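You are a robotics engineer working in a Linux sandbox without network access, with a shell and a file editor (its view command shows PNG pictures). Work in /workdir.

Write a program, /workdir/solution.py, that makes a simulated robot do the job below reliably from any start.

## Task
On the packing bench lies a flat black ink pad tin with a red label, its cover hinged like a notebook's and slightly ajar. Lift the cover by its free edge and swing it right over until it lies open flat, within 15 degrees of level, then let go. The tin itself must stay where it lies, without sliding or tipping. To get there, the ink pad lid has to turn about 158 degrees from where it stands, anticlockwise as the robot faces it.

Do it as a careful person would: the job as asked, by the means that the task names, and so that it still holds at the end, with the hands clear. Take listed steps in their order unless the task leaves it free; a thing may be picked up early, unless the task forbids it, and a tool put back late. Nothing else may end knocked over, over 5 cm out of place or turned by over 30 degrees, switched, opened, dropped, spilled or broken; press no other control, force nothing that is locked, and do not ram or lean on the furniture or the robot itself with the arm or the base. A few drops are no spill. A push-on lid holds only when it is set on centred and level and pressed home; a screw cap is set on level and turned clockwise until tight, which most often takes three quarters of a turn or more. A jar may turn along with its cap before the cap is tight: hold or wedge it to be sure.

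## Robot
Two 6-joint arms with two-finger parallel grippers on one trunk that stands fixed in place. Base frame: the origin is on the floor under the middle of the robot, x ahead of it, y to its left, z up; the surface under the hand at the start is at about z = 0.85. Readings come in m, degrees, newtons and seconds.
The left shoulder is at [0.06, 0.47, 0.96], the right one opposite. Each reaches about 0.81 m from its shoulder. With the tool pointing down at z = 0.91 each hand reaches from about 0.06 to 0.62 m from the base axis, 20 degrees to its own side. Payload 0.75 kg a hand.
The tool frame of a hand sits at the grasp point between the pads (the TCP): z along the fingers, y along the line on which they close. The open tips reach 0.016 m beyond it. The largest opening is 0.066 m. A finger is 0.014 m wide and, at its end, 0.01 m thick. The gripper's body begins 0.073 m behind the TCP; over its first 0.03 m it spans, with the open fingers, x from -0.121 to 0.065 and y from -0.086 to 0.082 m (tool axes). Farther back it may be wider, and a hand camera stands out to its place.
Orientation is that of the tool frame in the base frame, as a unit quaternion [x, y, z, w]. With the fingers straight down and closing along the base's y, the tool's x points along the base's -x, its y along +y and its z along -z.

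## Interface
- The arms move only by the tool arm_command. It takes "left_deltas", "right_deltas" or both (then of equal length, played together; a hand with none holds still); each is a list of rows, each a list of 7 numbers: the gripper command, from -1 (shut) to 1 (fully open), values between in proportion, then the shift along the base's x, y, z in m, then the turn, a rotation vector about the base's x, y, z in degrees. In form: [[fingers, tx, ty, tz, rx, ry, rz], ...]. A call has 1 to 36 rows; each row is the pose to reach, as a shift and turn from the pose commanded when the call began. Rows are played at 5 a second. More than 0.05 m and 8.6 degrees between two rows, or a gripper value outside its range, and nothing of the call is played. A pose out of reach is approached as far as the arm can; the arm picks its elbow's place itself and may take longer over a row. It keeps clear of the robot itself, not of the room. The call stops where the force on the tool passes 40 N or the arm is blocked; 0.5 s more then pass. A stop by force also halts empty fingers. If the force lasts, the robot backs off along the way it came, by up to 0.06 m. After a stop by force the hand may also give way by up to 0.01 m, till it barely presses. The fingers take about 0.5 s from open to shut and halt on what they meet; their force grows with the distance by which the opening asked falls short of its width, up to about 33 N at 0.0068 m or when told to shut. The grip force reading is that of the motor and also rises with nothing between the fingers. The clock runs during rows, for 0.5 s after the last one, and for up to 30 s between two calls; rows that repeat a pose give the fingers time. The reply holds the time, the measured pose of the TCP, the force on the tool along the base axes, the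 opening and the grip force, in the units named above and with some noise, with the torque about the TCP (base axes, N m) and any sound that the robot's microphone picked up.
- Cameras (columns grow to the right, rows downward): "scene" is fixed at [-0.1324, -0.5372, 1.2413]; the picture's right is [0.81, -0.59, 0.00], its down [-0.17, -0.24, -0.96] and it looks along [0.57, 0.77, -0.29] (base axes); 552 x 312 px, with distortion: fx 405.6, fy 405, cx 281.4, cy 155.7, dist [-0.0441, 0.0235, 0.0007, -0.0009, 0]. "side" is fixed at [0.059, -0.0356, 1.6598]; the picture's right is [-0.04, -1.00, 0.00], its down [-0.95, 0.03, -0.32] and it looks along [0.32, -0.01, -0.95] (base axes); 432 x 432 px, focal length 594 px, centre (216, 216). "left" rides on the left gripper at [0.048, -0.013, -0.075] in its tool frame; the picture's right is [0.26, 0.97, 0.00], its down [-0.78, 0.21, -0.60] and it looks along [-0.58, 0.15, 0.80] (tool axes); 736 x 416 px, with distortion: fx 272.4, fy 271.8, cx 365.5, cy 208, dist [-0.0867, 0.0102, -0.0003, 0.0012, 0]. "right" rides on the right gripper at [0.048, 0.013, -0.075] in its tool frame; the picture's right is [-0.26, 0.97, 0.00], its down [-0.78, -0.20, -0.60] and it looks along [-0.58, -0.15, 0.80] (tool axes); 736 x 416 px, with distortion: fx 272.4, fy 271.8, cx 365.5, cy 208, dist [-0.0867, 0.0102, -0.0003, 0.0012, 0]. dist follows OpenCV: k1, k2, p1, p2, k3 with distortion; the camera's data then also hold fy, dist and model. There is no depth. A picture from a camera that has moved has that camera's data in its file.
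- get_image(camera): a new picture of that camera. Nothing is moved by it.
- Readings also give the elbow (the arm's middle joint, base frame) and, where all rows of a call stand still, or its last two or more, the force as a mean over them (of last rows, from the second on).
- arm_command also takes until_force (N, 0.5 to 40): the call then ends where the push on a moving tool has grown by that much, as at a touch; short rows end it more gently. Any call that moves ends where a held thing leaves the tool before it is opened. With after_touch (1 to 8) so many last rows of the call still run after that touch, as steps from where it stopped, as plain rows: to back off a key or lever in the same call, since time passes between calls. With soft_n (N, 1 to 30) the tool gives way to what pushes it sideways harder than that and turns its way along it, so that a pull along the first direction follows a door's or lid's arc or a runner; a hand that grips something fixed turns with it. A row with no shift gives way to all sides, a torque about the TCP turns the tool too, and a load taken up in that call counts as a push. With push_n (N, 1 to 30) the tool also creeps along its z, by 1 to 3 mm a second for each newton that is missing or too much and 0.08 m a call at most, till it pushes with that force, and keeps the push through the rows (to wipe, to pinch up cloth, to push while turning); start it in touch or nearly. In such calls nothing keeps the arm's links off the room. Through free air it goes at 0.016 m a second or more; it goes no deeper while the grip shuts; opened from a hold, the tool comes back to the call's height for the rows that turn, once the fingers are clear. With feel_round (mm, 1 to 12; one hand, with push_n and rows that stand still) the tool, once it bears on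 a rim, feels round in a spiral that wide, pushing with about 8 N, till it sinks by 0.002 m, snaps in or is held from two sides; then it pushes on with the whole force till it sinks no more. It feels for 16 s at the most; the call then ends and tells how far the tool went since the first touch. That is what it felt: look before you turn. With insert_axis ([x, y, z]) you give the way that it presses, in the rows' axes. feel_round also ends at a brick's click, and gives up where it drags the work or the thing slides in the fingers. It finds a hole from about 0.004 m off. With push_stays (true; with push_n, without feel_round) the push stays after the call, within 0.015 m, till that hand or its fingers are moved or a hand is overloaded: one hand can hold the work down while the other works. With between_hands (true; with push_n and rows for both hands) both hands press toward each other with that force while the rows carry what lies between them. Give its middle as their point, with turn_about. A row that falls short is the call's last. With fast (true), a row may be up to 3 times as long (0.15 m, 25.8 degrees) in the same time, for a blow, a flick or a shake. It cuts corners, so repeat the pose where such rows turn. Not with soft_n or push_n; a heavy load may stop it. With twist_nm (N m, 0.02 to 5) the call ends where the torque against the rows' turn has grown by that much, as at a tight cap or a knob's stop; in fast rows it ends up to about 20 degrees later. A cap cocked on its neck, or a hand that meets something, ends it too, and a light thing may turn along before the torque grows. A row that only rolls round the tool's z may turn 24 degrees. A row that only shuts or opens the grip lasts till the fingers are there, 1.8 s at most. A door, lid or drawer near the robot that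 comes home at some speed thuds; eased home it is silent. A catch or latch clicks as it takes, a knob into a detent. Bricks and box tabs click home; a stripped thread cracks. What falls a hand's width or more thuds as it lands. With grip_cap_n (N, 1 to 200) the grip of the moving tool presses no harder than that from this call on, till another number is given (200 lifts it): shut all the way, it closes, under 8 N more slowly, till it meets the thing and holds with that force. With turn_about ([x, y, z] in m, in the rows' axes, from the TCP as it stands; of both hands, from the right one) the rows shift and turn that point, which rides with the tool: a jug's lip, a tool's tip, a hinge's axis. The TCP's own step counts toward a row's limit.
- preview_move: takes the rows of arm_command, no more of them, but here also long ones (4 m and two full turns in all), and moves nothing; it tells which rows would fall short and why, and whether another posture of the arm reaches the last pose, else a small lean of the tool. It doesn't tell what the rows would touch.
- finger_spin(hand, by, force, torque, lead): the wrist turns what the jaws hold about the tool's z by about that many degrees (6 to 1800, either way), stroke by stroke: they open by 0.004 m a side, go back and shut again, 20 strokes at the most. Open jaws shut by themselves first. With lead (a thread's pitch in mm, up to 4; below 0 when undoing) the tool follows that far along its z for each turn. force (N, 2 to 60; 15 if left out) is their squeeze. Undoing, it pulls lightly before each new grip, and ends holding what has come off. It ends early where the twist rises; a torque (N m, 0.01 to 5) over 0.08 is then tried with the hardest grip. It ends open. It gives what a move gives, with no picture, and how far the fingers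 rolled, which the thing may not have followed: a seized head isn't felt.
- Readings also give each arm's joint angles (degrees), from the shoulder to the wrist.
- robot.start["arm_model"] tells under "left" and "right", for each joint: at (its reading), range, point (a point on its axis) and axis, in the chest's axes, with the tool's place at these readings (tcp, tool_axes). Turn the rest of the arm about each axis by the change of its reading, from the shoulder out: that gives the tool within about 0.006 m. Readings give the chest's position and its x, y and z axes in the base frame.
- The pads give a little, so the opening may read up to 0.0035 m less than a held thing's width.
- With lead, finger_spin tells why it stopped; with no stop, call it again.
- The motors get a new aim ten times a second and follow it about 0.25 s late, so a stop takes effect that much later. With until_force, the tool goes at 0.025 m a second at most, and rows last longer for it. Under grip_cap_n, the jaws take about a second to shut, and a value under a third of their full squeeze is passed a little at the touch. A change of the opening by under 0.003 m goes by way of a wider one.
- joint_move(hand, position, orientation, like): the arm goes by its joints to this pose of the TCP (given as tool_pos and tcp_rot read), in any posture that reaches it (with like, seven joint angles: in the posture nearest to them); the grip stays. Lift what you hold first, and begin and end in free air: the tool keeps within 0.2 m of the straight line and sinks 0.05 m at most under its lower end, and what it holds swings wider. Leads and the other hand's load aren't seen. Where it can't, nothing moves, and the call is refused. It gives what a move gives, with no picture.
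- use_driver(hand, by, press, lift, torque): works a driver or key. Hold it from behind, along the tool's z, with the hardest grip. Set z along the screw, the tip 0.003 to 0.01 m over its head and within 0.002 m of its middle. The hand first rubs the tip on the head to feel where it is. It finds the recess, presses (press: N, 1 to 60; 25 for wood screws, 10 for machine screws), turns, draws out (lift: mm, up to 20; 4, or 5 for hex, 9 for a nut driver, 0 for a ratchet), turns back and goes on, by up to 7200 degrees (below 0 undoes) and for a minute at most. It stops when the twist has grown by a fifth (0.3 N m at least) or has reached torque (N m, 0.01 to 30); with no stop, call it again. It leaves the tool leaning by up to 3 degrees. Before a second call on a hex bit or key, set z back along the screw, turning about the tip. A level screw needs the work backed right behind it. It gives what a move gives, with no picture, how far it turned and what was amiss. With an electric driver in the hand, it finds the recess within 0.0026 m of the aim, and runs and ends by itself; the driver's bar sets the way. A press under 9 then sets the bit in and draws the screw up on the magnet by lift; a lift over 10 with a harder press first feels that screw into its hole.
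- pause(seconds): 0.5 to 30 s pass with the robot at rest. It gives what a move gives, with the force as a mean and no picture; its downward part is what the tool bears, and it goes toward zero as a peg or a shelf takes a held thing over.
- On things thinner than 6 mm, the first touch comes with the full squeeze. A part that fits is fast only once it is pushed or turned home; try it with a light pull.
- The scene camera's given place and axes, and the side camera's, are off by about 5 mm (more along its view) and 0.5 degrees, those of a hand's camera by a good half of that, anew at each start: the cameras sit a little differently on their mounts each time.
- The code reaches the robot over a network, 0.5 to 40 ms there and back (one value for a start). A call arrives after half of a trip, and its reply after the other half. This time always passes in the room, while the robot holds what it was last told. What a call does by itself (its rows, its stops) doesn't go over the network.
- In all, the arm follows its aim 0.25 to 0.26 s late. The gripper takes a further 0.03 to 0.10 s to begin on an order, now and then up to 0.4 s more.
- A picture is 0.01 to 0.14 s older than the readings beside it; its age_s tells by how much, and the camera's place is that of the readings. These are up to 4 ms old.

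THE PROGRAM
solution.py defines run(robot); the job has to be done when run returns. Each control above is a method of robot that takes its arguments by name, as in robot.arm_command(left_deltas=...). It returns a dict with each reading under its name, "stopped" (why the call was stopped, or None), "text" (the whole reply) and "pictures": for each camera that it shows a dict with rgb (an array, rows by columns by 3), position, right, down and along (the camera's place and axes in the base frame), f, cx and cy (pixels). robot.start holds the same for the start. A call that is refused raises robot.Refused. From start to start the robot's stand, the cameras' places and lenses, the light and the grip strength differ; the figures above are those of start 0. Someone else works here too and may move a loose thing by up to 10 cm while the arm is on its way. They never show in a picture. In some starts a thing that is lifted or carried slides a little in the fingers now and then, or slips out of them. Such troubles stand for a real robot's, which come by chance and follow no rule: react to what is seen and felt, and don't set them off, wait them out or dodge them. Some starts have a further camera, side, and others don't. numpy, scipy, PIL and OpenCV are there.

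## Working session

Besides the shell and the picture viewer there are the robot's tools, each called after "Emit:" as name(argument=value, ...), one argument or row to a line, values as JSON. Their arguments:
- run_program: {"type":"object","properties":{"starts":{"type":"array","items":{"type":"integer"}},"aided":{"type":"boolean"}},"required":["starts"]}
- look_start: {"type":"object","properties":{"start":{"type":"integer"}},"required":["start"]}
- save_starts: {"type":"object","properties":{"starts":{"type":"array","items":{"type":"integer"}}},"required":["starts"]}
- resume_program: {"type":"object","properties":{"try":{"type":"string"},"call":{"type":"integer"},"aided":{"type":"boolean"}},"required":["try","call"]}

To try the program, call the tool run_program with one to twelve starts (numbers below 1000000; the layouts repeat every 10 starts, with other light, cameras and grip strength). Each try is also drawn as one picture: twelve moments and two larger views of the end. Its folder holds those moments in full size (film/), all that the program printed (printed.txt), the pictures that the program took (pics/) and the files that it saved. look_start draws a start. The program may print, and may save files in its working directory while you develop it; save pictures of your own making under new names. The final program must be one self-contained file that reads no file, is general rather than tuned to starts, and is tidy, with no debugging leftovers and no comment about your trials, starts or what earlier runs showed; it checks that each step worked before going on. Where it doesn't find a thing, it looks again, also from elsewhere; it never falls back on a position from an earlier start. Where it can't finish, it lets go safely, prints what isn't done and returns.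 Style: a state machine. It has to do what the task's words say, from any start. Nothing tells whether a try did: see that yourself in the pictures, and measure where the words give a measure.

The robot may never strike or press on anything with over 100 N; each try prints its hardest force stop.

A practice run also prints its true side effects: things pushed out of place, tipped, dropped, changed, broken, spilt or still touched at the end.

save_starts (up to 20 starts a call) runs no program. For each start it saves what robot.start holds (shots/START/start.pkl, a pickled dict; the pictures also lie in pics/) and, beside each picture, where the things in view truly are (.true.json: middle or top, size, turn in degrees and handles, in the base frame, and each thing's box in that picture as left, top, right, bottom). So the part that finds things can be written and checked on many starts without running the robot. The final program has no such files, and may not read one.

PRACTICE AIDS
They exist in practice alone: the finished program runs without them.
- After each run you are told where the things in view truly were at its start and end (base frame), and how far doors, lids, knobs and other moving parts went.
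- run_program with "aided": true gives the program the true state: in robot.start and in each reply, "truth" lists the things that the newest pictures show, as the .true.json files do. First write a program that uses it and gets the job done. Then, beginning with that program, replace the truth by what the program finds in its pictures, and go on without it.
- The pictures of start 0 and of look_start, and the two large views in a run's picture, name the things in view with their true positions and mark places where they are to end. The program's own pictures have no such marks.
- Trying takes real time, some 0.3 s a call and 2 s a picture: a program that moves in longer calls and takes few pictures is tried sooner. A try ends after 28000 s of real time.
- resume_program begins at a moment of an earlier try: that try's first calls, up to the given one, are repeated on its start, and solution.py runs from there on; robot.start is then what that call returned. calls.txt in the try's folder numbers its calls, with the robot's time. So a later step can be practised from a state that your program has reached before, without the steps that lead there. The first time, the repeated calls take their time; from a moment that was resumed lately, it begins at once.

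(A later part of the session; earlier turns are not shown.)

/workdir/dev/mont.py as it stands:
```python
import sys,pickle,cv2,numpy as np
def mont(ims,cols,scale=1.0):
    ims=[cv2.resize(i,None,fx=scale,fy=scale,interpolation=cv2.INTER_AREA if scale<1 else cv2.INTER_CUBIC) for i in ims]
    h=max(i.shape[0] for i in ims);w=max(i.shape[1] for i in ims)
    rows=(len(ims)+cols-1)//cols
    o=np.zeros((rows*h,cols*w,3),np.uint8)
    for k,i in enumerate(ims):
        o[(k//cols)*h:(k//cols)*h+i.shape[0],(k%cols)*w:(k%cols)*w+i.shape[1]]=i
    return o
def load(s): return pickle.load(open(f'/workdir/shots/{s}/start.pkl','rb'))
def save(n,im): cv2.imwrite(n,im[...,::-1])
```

View /workdir/dev/m_scene.png

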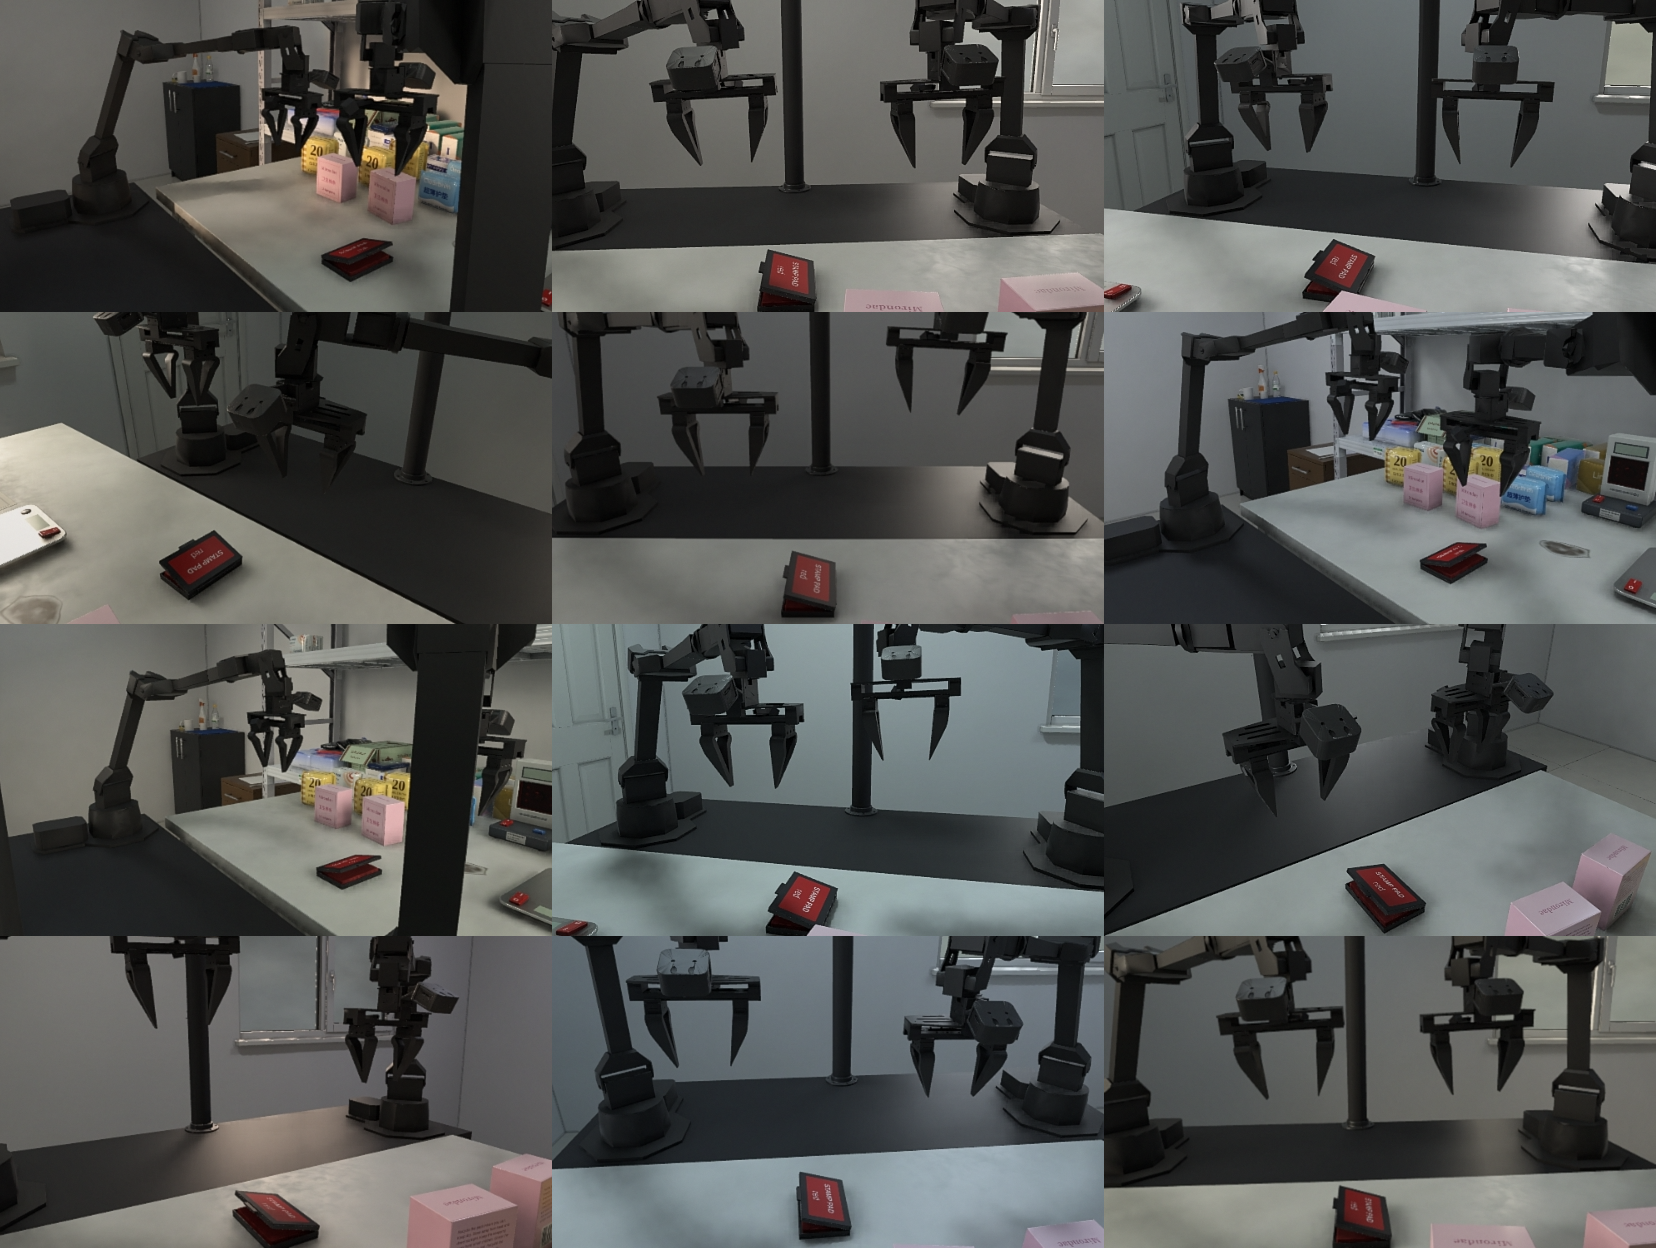

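View /workdir/dev/m_right.png

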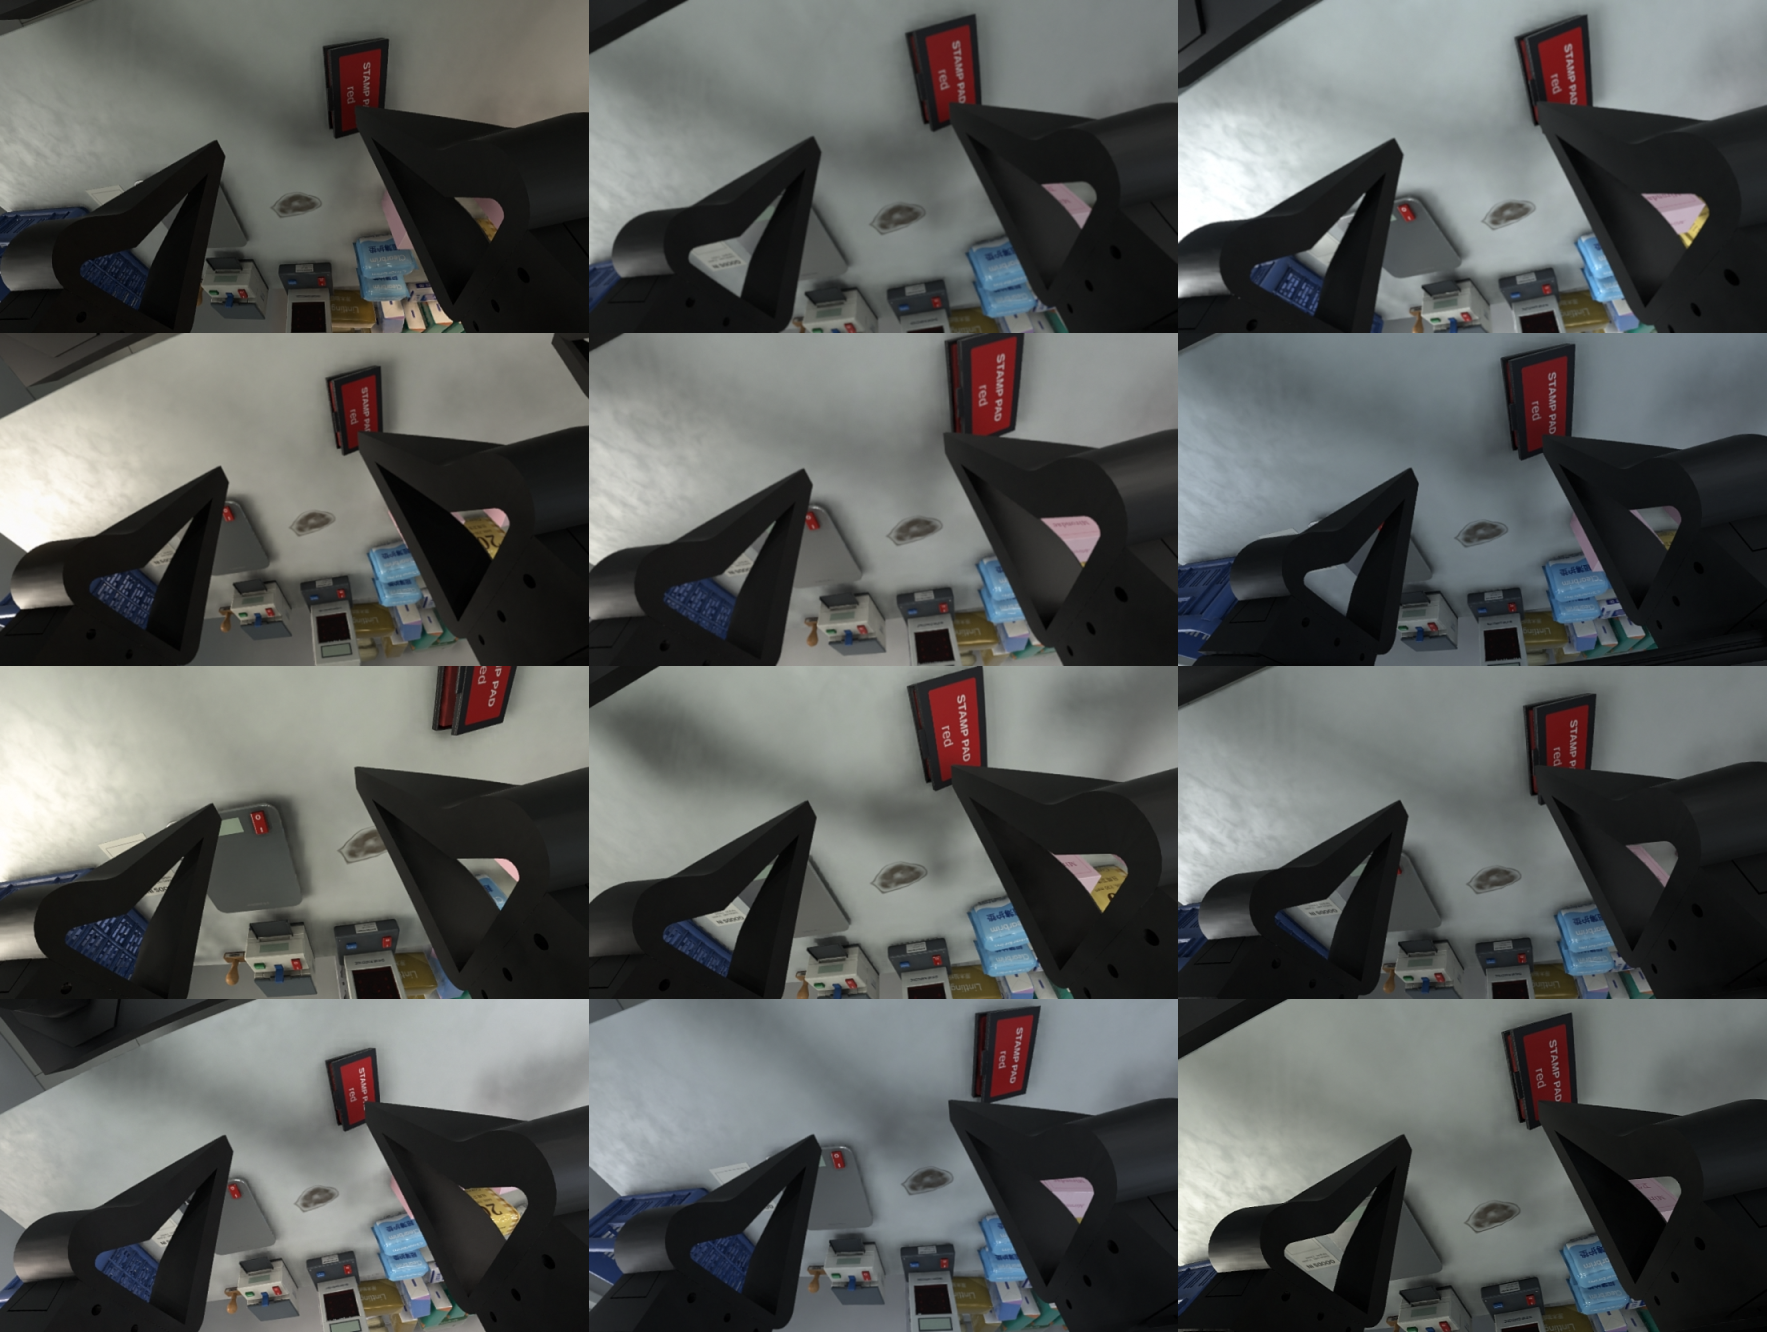

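View /workdir/dev/m_side.png

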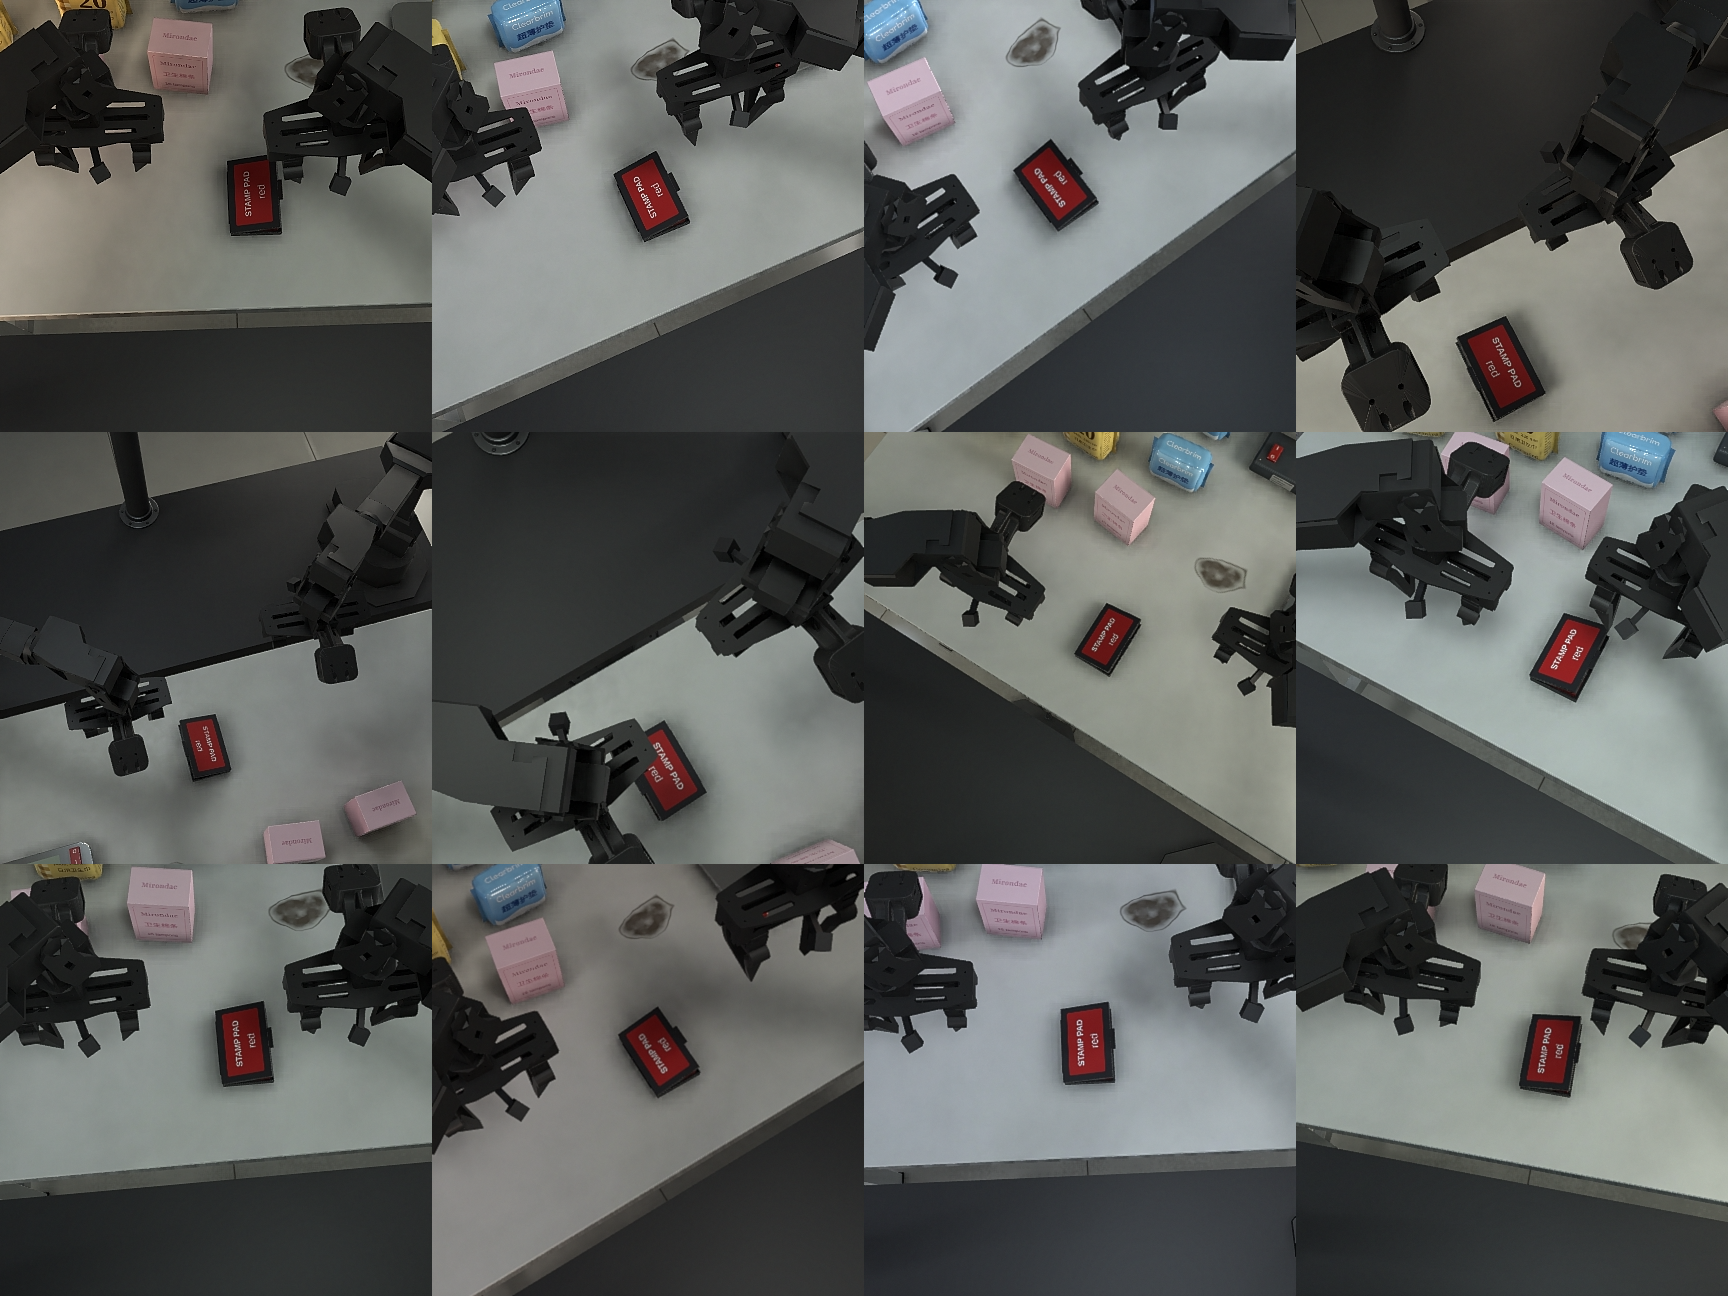

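```bash
cd /workdir; cat > dev/lib.py <<'E'
import numpy as np, pickle, cv2
from scipy.spatial.transform import Rotation as Rot
DOWN=np.diag([-1.,1,-1])
def rx(d): return Rot.from_euler('x',d,degrees=True).as_matrix()
def ry(d): return Rot.from_euler('y',d,degrees=True).as_matrix()
def rz(d): return Rot.from_euler('z',d,degrees=True).as_matrix()
class Arm:
    def __init__(s,robot,side):
        s.robot=robot;s.side=side;s.last=robot.start
        s.p,s.R=s.read();s.g=float(np.clip(robot.start[side+'_grip_width']/0.033-1,-1,1))
    def read(s,r=None):
        r=r or s.last
        return np.array(r[s.side+'_tool_pos']),Rot.from_quat(r[s.side+'_tcp_rot']).as_matrix()
    def rows(s,way,step=0.03,turn=7):
        out=[];p,R,g=s.p,s.R,s.g
        for p2,R2,g2 in way:
            p2=np.array(p2,float)
            rv=Rot.from_matrix(R2@R.T).as_rotvec()
            n=max(1,int(np.ceil(max(np.linalg.norm(p2-p)/step,np.degrees(np.linalg.norm(rv))/turn))))
            for k in range(1,n+1):
                out.append((p+(p2-p)*k/n,Rot.from_rotvec(rv*k/n).as_matrix()@R,g2))
            p,R=p2,R2
        return out
    def play(s,way,step=0.03,turn=7,hold=0,**kw):
        rows=s.rows(way,step,turn);rows+= [rows[-1]]*hold
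        for i in range(0,len(rows),36):
            ch=rows[i:i+36]
            d=[[float(g),*map(float,p-s.p),*map(float,Rot.from_matrix(R@s.R.T).as_rotvec(degrees=True))] for p,R,g in ch]
            s.last=s.robot.arm_command(**{s.side+'_deltas':d},**kw)
            s.p,s.R,s.g=ch[-1]
            if s.last['stopped']:
                print('STOP',s.last['stopped']);s.p,s.R=s.read();break
        return s.last
    def go(s,p,R=None,g=None,**kw):
        return s.play([(p,s.R if R is None else R,s.g if g is None else g)],**kw)
    def err(s):
        p,R=s.read();return np.round((p-s.p)*1000,1),np.round(Rot.from_matrix(R@s.R.T).as_rotvec(degrees=True),1)
def thing(r,name):
    t=r.get('truth') or []
    if isinstance(t,dict): t=t.get('things',[])
    for o in t:
        if o['name']==name: return o
E
cat > dev/e1.py <<'E'
def run(robot):
    print(robot.start['truth'])
    tin=np.array(thing(robot.start,'red ink pad')['centre'])
    a=Arm(robot,'right');b=Arm(robot,'left')
    r=b.go([0.3,0.3,1.08]);print(r['text']);print(list(r),list(r['pictures']))
    log=[]
    views=[([0,0,.16],DOWN),([0.03,-0.0,.11],DOWN),([0.0,-0.10,.08],rx(35)@DOWN),([0.0,-0.075,.05],rx(45)@DOWN),([0,-0.1,.12],DOWN),([-0.09,0,.05],DOWN),([-0.07,0,.10],DOWN),([0,0,.12],DOWN),([0,0.09,.08],rx(-30)@DOWN),([0,0.11,.06],rx(-45)@DOWN)]
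    for d,R in views:
        r=a.go(tin+d,R,hold=2)
        print(d,a.err(),r['right_joint angles'],r['right_wrist_force'],list(r['pictures']))
        q=robot.get_image(camera='right')
        log.append((a.p,a.R,r,q))
    print(q['text'],list(q))
    r=a.go(tin+[0,0,.15],DOWN,-1,hold=4);q=robot.get_image(camera='right');log.append((a.p,a.R,r,q))
    pickle.dump(log,open('log.pkl','wb'))
E
cat dev/lib.py dev/e1.py > solution.py
```

```text
(no output)
```

Emit:
run_program(
  starts=[2],
  aided=true,
)

```text
start 2: the program ran to its end; ended at 20 s after 23 calls; force stops 0; side effects: none; picture: runs/002_start2/film.png
truly, at the start (base frame, m): ink pad lid middle [0.36, -0.048, 0.877], turned to 17.4 degrees (shut 0.0, open 175.0); red ink pad middle [0.36, -0.048, 0.857], turned 0.0 degrees; pink tampon box middle [0.555, 0.21, 0.9], turned -87.0 degrees; scale power switch middle [0.489, -0.312, 0.872], turned to -9.0 degrees (shut -9.0, open 9.0); pink tampon box middle [0.57, 0.05, 0.9], turned -99.0 degrees; bench scale middle [0.575, -0.37, 0.859], turned -90.0 degrees; yellow pad pack middle [0.69, 0.19, 0.904], turned -95.0 degrees; yellow pad pack middle [0.64, 0.37, 0.904], turned -76.0 degrees; blue liner pack middle [0.71, 0.01, 0.891], turned -86.0 degrees
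truly, at the end (base frame, m): ink pad lid middle [0.36, -0.048, 0.877], turned to 17.4 degrees (shut 0.0, open 175.0); red ink pad middle [0.36, -0.048, 0.857], turned 0.0 degrees; scale power switch middle [0.489, -0.312, 0.872], turned to -9.0 degrees (shut -9.0, open 9.0); pink tampon box middle [0.57, 0.05, 0.9], turned -99.0 degrees; pink tampon box middle [0.555, 0.21, 0.9], turned -87.0 degrees; bench scale middle [0.575, -0.37, 0.859], turned -90.0 degrees; yellow pad pack middle [0.64, 0.37, 0.904], turned -76.0 degrees; blue liner pack middle [0.71, 0.01, 0.891], turned -86.0 degrees; yellow pad pack middle [0.69, 0.19, 0.904], turned -95.0 degrees
truly, parts that move: ink pad lid turns from 0 (shut) to 175 (open) degrees: 17.4 at the start, 17.4 to 17.4 on the way, 17.4 at the end; scale power switch turns from -9 (shut) to 9 (open) degrees: -9 at the start, -9 to -9 on the way, -9 at the end; bench scale tare button slides from 0 (shut) to 2 (open) mm: -0 at the start, -0 to -0 on the way, -0 at the end
24, -0.41, 0.04]
left_grip_width: 0.0657
left_finger_force: 0.1
left_joint angles: [35.7, -11.1, 0.0, 98.2, 0.0, 93.5, 35.6]
left_elbow: [0.0623, 0.4708, 1.2643]
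right_tool_pos: [0.3202, -0.1517, 1.0433]
right_tcp_rot: [-0.001, 1.0, -0.006, -0.003]
right_wrist_force: [-1.1, -2.9, -2.0]
right_wrist_torque: [0.25, -0.1, 0.02]
right_grip_width: 0.0659
right_finger_force: 0.0
right_joint angles: [50.8, 10.6, 0.0, 79.6, -0.2, 90.5, 50.7]
right_elbow: [0.1325, -0.3831, 1.2445]
left joints allow a turn about the tool's z of: [210.0, -140.0]
chest position: [0.0, 0.0, 0.9601]
chest axes: [[1.0, 0.0, 0.0], [0.0, 1.0, 0.0], [0.0, 0.0, 1.0]]
['stopped', 'text', 'clock', 'left_tool_pos', 'left_tcp_rot', 'left_wrist_force', 'left_wrist_torque', 'left_grip_width', 'left_finger_force', 'left_joint angles', 'left_elbow', 'right_tool_pos', 'right_tcp_rot', 'right_wrist_force', 'right_wrist_torque', 'right_grip_width', 'right_finger_force', 'right_joint angles', 'right_elbow', "left joints allow a turn about the tool's z of", 'chest position', 'chest axes', 'truth', 'pictures'] []
[0, 0, 0.16] (array([-0.4, -2.3,  1.6]), array([ 0.3, -0.5,  0.1])) [54.5, 34.0, 0.0, 47.7, -0.2, 97.8, 54.4] [-12.9, -19.2, -8.9] []
[0.03, -0.0, 0.11] (array([-2.1, -0.5,  4.9]), array([ 0.6, -0.7, -0. ])) [52.2, 37.8, 0.0, 50.1, -0.1, 91.2, 52.1] [1.7, 3.4, 6.6] []
[0.0, -0.1, 0.08] (array([-2.2,  1.3, -9.2]), array([-0.7,  1.2, -0.2])) [35.0, 9.6, 0.0, 111.1, 40.5, 46.4, 10.2] [13.9, 10.6, -2.1] []
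[0.0, -0.075, 0.05] (array([-1.8,  1.4,  6.3]), array([ 0.8, -0.4, -0.5])) [34.7, 12.9, 0.0, 115.5, 63.8, 40.6, -11.9] [2.3, 0.7, 7.5] []
[0, -0.1, 0.12] (array([-1.8, -2.8,  2.7]), array([ 0.6, -0.2,  0. ])) [46.8, 15.9, 0.0, 84.2, 0.3, 79.4, 46.7] [-11.4, -13.1, -4.3] []
[-0.09, 0, 0.05] (array([-1.3, -5.7,  3.7]), array([ 0.1, -0.2, -0. ])) [63.4, 25.0, 0.0, 83.7, -0.1, 71.1, 63.4] [-4.9, -12.5, 1.1] []
[-0.07, 0, 0.1] (array([-3.6, -3.9, -4.9]), array([-0.3, -0. , -0. ])) [61.6, 25.2, 0.0, 75.2, -0.1, 80.0, 61.6] [-6.7, -11.6, -6.1] []
[0, 0, 0.12] (array([-3.9, -1.2,  2.8]), array([ 0.3, -0.3, -0. ])) [54.9, 33.0, 0.0, 56.9, -0.1, 89.7, 54.9] [-15.0, -19.6, -7.2] []
[0, 0.09, 0.08] (array([ -0.6, -61.4,  25.3]), array([19.4, -0. , -0.1])) [58.4, 57.2, 0.0, 16.2, -6.0, 115.5, 56.3] [-7.8, -13.8, -1.8] []
[0, 0.11, 0.06] (array([ -0.4, -79.7,  47.5]), array([34.9, -0.5,  0.1])) [58.6, 57.6, 0.0, 14.8, -6.3, 115.8, 56.3] [-3.7, -7.5, 0.3] []
taken ['stopped', 'text', 'taken', 'truth', 'pictures']
```

View /workdir/runs/002_start2/film.png

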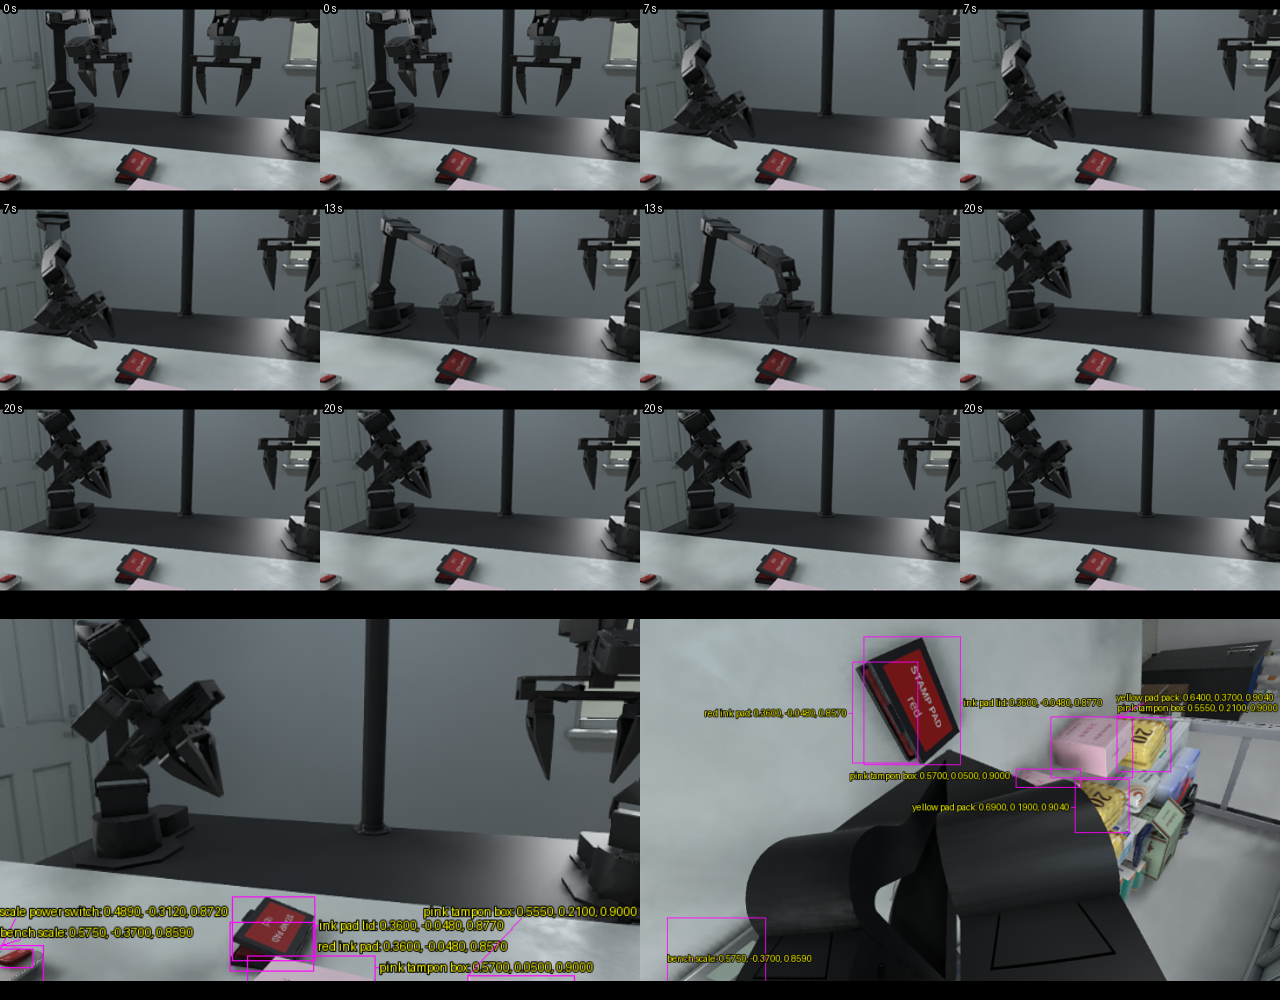

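```bash
cd /workdir; ls runs/002_start2 runs/002_start2/*/; head -c 1500 runs/002_start2/printed.txt; cat runs/002_start2/calls.txt | cut -c1-200 | head; cd dev; python3 -c "
from mont import *
L=pickle.load(open('../runs/002_start2/log.pkl','rb'))
save('m.png',mont([l[3]['pictures']['right']['rgb'] for l in L],3,0.85))
"
```

```text
runs/002_start2:
calls.txt
film
film.png
log.pkl
pics
printed.txt
solution.py

runs/002_start2/film/:
00_0s.png
01_0s.png
02_7s.png
03_7s.png
04_7s.png
05_13s.png
06_13s.png
07_20s.png
08_20s.png
09_20s.png
10_20s.png
11_20s.png

runs/002_start2/pics/:
000_left.json
000_left.png
000_right.json
000_right.png
000_scene.json
000_scene.png
000_side.json
000_side.png
003_right.json
003_right.png
005_right.json
005_right.png
008_right.json
008_right.png
010_right.json
010_right.png
012_right.json
012_right.png
015_right.json
015_right.png
017_right.json
017_right.png
019_right.json
019_right.png
021_right.json
021_right.png
023_right.json
023_right.png
026_right.json
026_right.png
[{'name': 'ink pad lid', 'centre': [0.36, -0.048, 0.877], 'handles': [[0.36, -0.085, 0.887]], 'moves': 'turns', 'axis': [-1.0, 0.0, 0.0], 'pivot': [0.36, -0.012, 0.86], 'now': 17.4, 'shut_open': [0.0, 175.0]}, {'name': 'red ink pad', 'centre': [0.36, -0.048, 0.857], 'size': [0.11, 0.076, 0.014], 'yaw': 0.0, 'tilt': 0, 'foot_top_z': [0.85, 0.864]}, {'name': 'pink tampon box', 'centre': [0.555, 0.21, 0.9], 'size': [0.085, 0.058, 0.1], 'yaw': -87.0, 'tilt': 0, 'foot_top_z': [0.85, 0.95]}, {'name': 'scale power switch', 'centre': [0.489, -0.312, 0.872], 'handles': [[0.498, -0.312, 0.877]], 'moves': 'turns', 'axis': [0.0, 1.0, 0.0], 'pivot': [0.489, -0.312, 0.869], 'now': -9.0, 'shut_open': [-9.0, 9.0]}, {'name': 'pink tampon box', 'centre': [0.57, 0.05, 0.9], 'size': [0.085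, 0.058, 0.1], 'yaw': -99.0, 'tilt': 0, 'foot_top_z': [0.85, 0.95]}, {'name': 'bench scale', 'centre': [0.575, -0.37, 0.859], 'size': [0.17, 0.22, 0.018], 'yaw': -90.0, 'tilt': 0, 'foot_top_z': [0.85, 0.868]}, {'name': 'yellow pad pack', 'centre': [0.69, 0.19, 0.904], 'size': [0.12, 0.077, 0.107], 'yaw': -95.0, 'tilt': 0, 'foot_top_z': [0.85, 0.957]}, {'name': 'yellow pad pack', 'centre': [0.64, 0.37, 0.904], 'size': [0.12, 0.077, 0.107], 'yaw': -76.0, 'tilt': 0, 'foot_top_z': [0.85, 0.957]}, {'name': 'blue liner pack', 'centre': [0.71, 0.01, 0.891], 'size': [0.119, 0.059, 0.081], 'yaw': -86.0, 'tilt': 0, 'foot_top_z': [0.85, 0.931]}]
clock: 1.8
left_tool_pos: [0.3021, 0.2956, 1.0811]
left_tcp_rot: [0.0, 1.0, 01 1.8 s arm_command
2 3.5 s arm_command
3 3.5 s get_image
4 4.9 s arm_command
5 4.9 s get_image
6 6.8 s arm_command
7 6.8 s get_image
8 8.1 s arm_command
9 8.1 s get_image
10 10.5 s arm_command
```

View /workdir/dev/m.png

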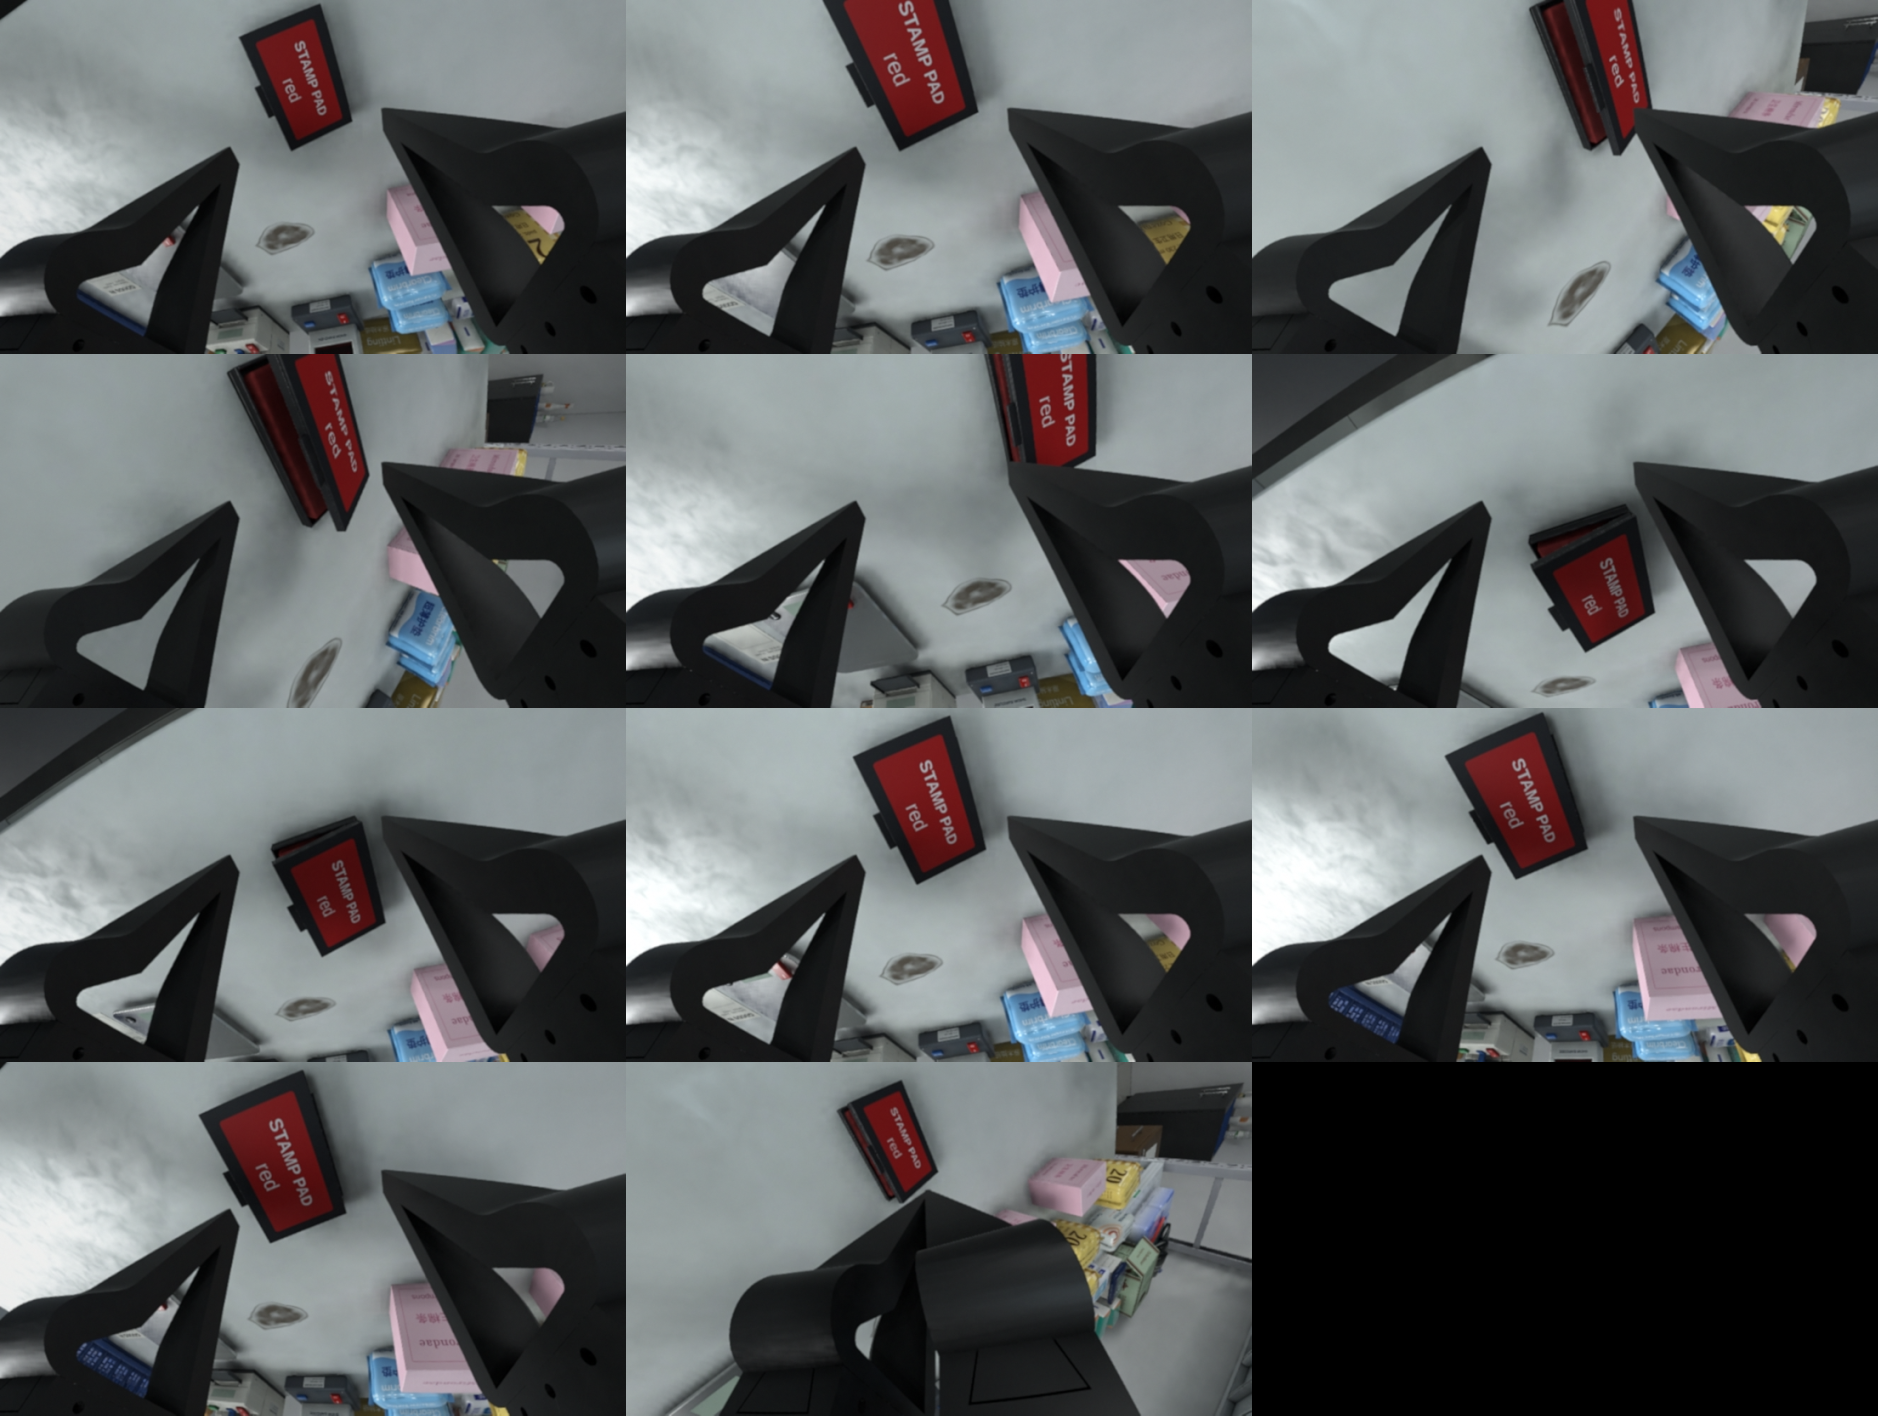

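```bash
cd /workdir/dev; python3 -c "
from mont import *
L=pickle.load(open('../runs/002_start2/log.pkl','rb'))
def c(i,x,y,w=220,h=230):
    im=L[i][3]['pictures']['right']['rgb'][y:y+h,x:x+w]
    return (255*(im/255.)**0.55).astype(np.uint8)
save('m.png',mont([c(3,240,0),c(5,290,150),c(9,215,0),c(2,290,0)],2,3.5))
"
```

```text
(no output)
```

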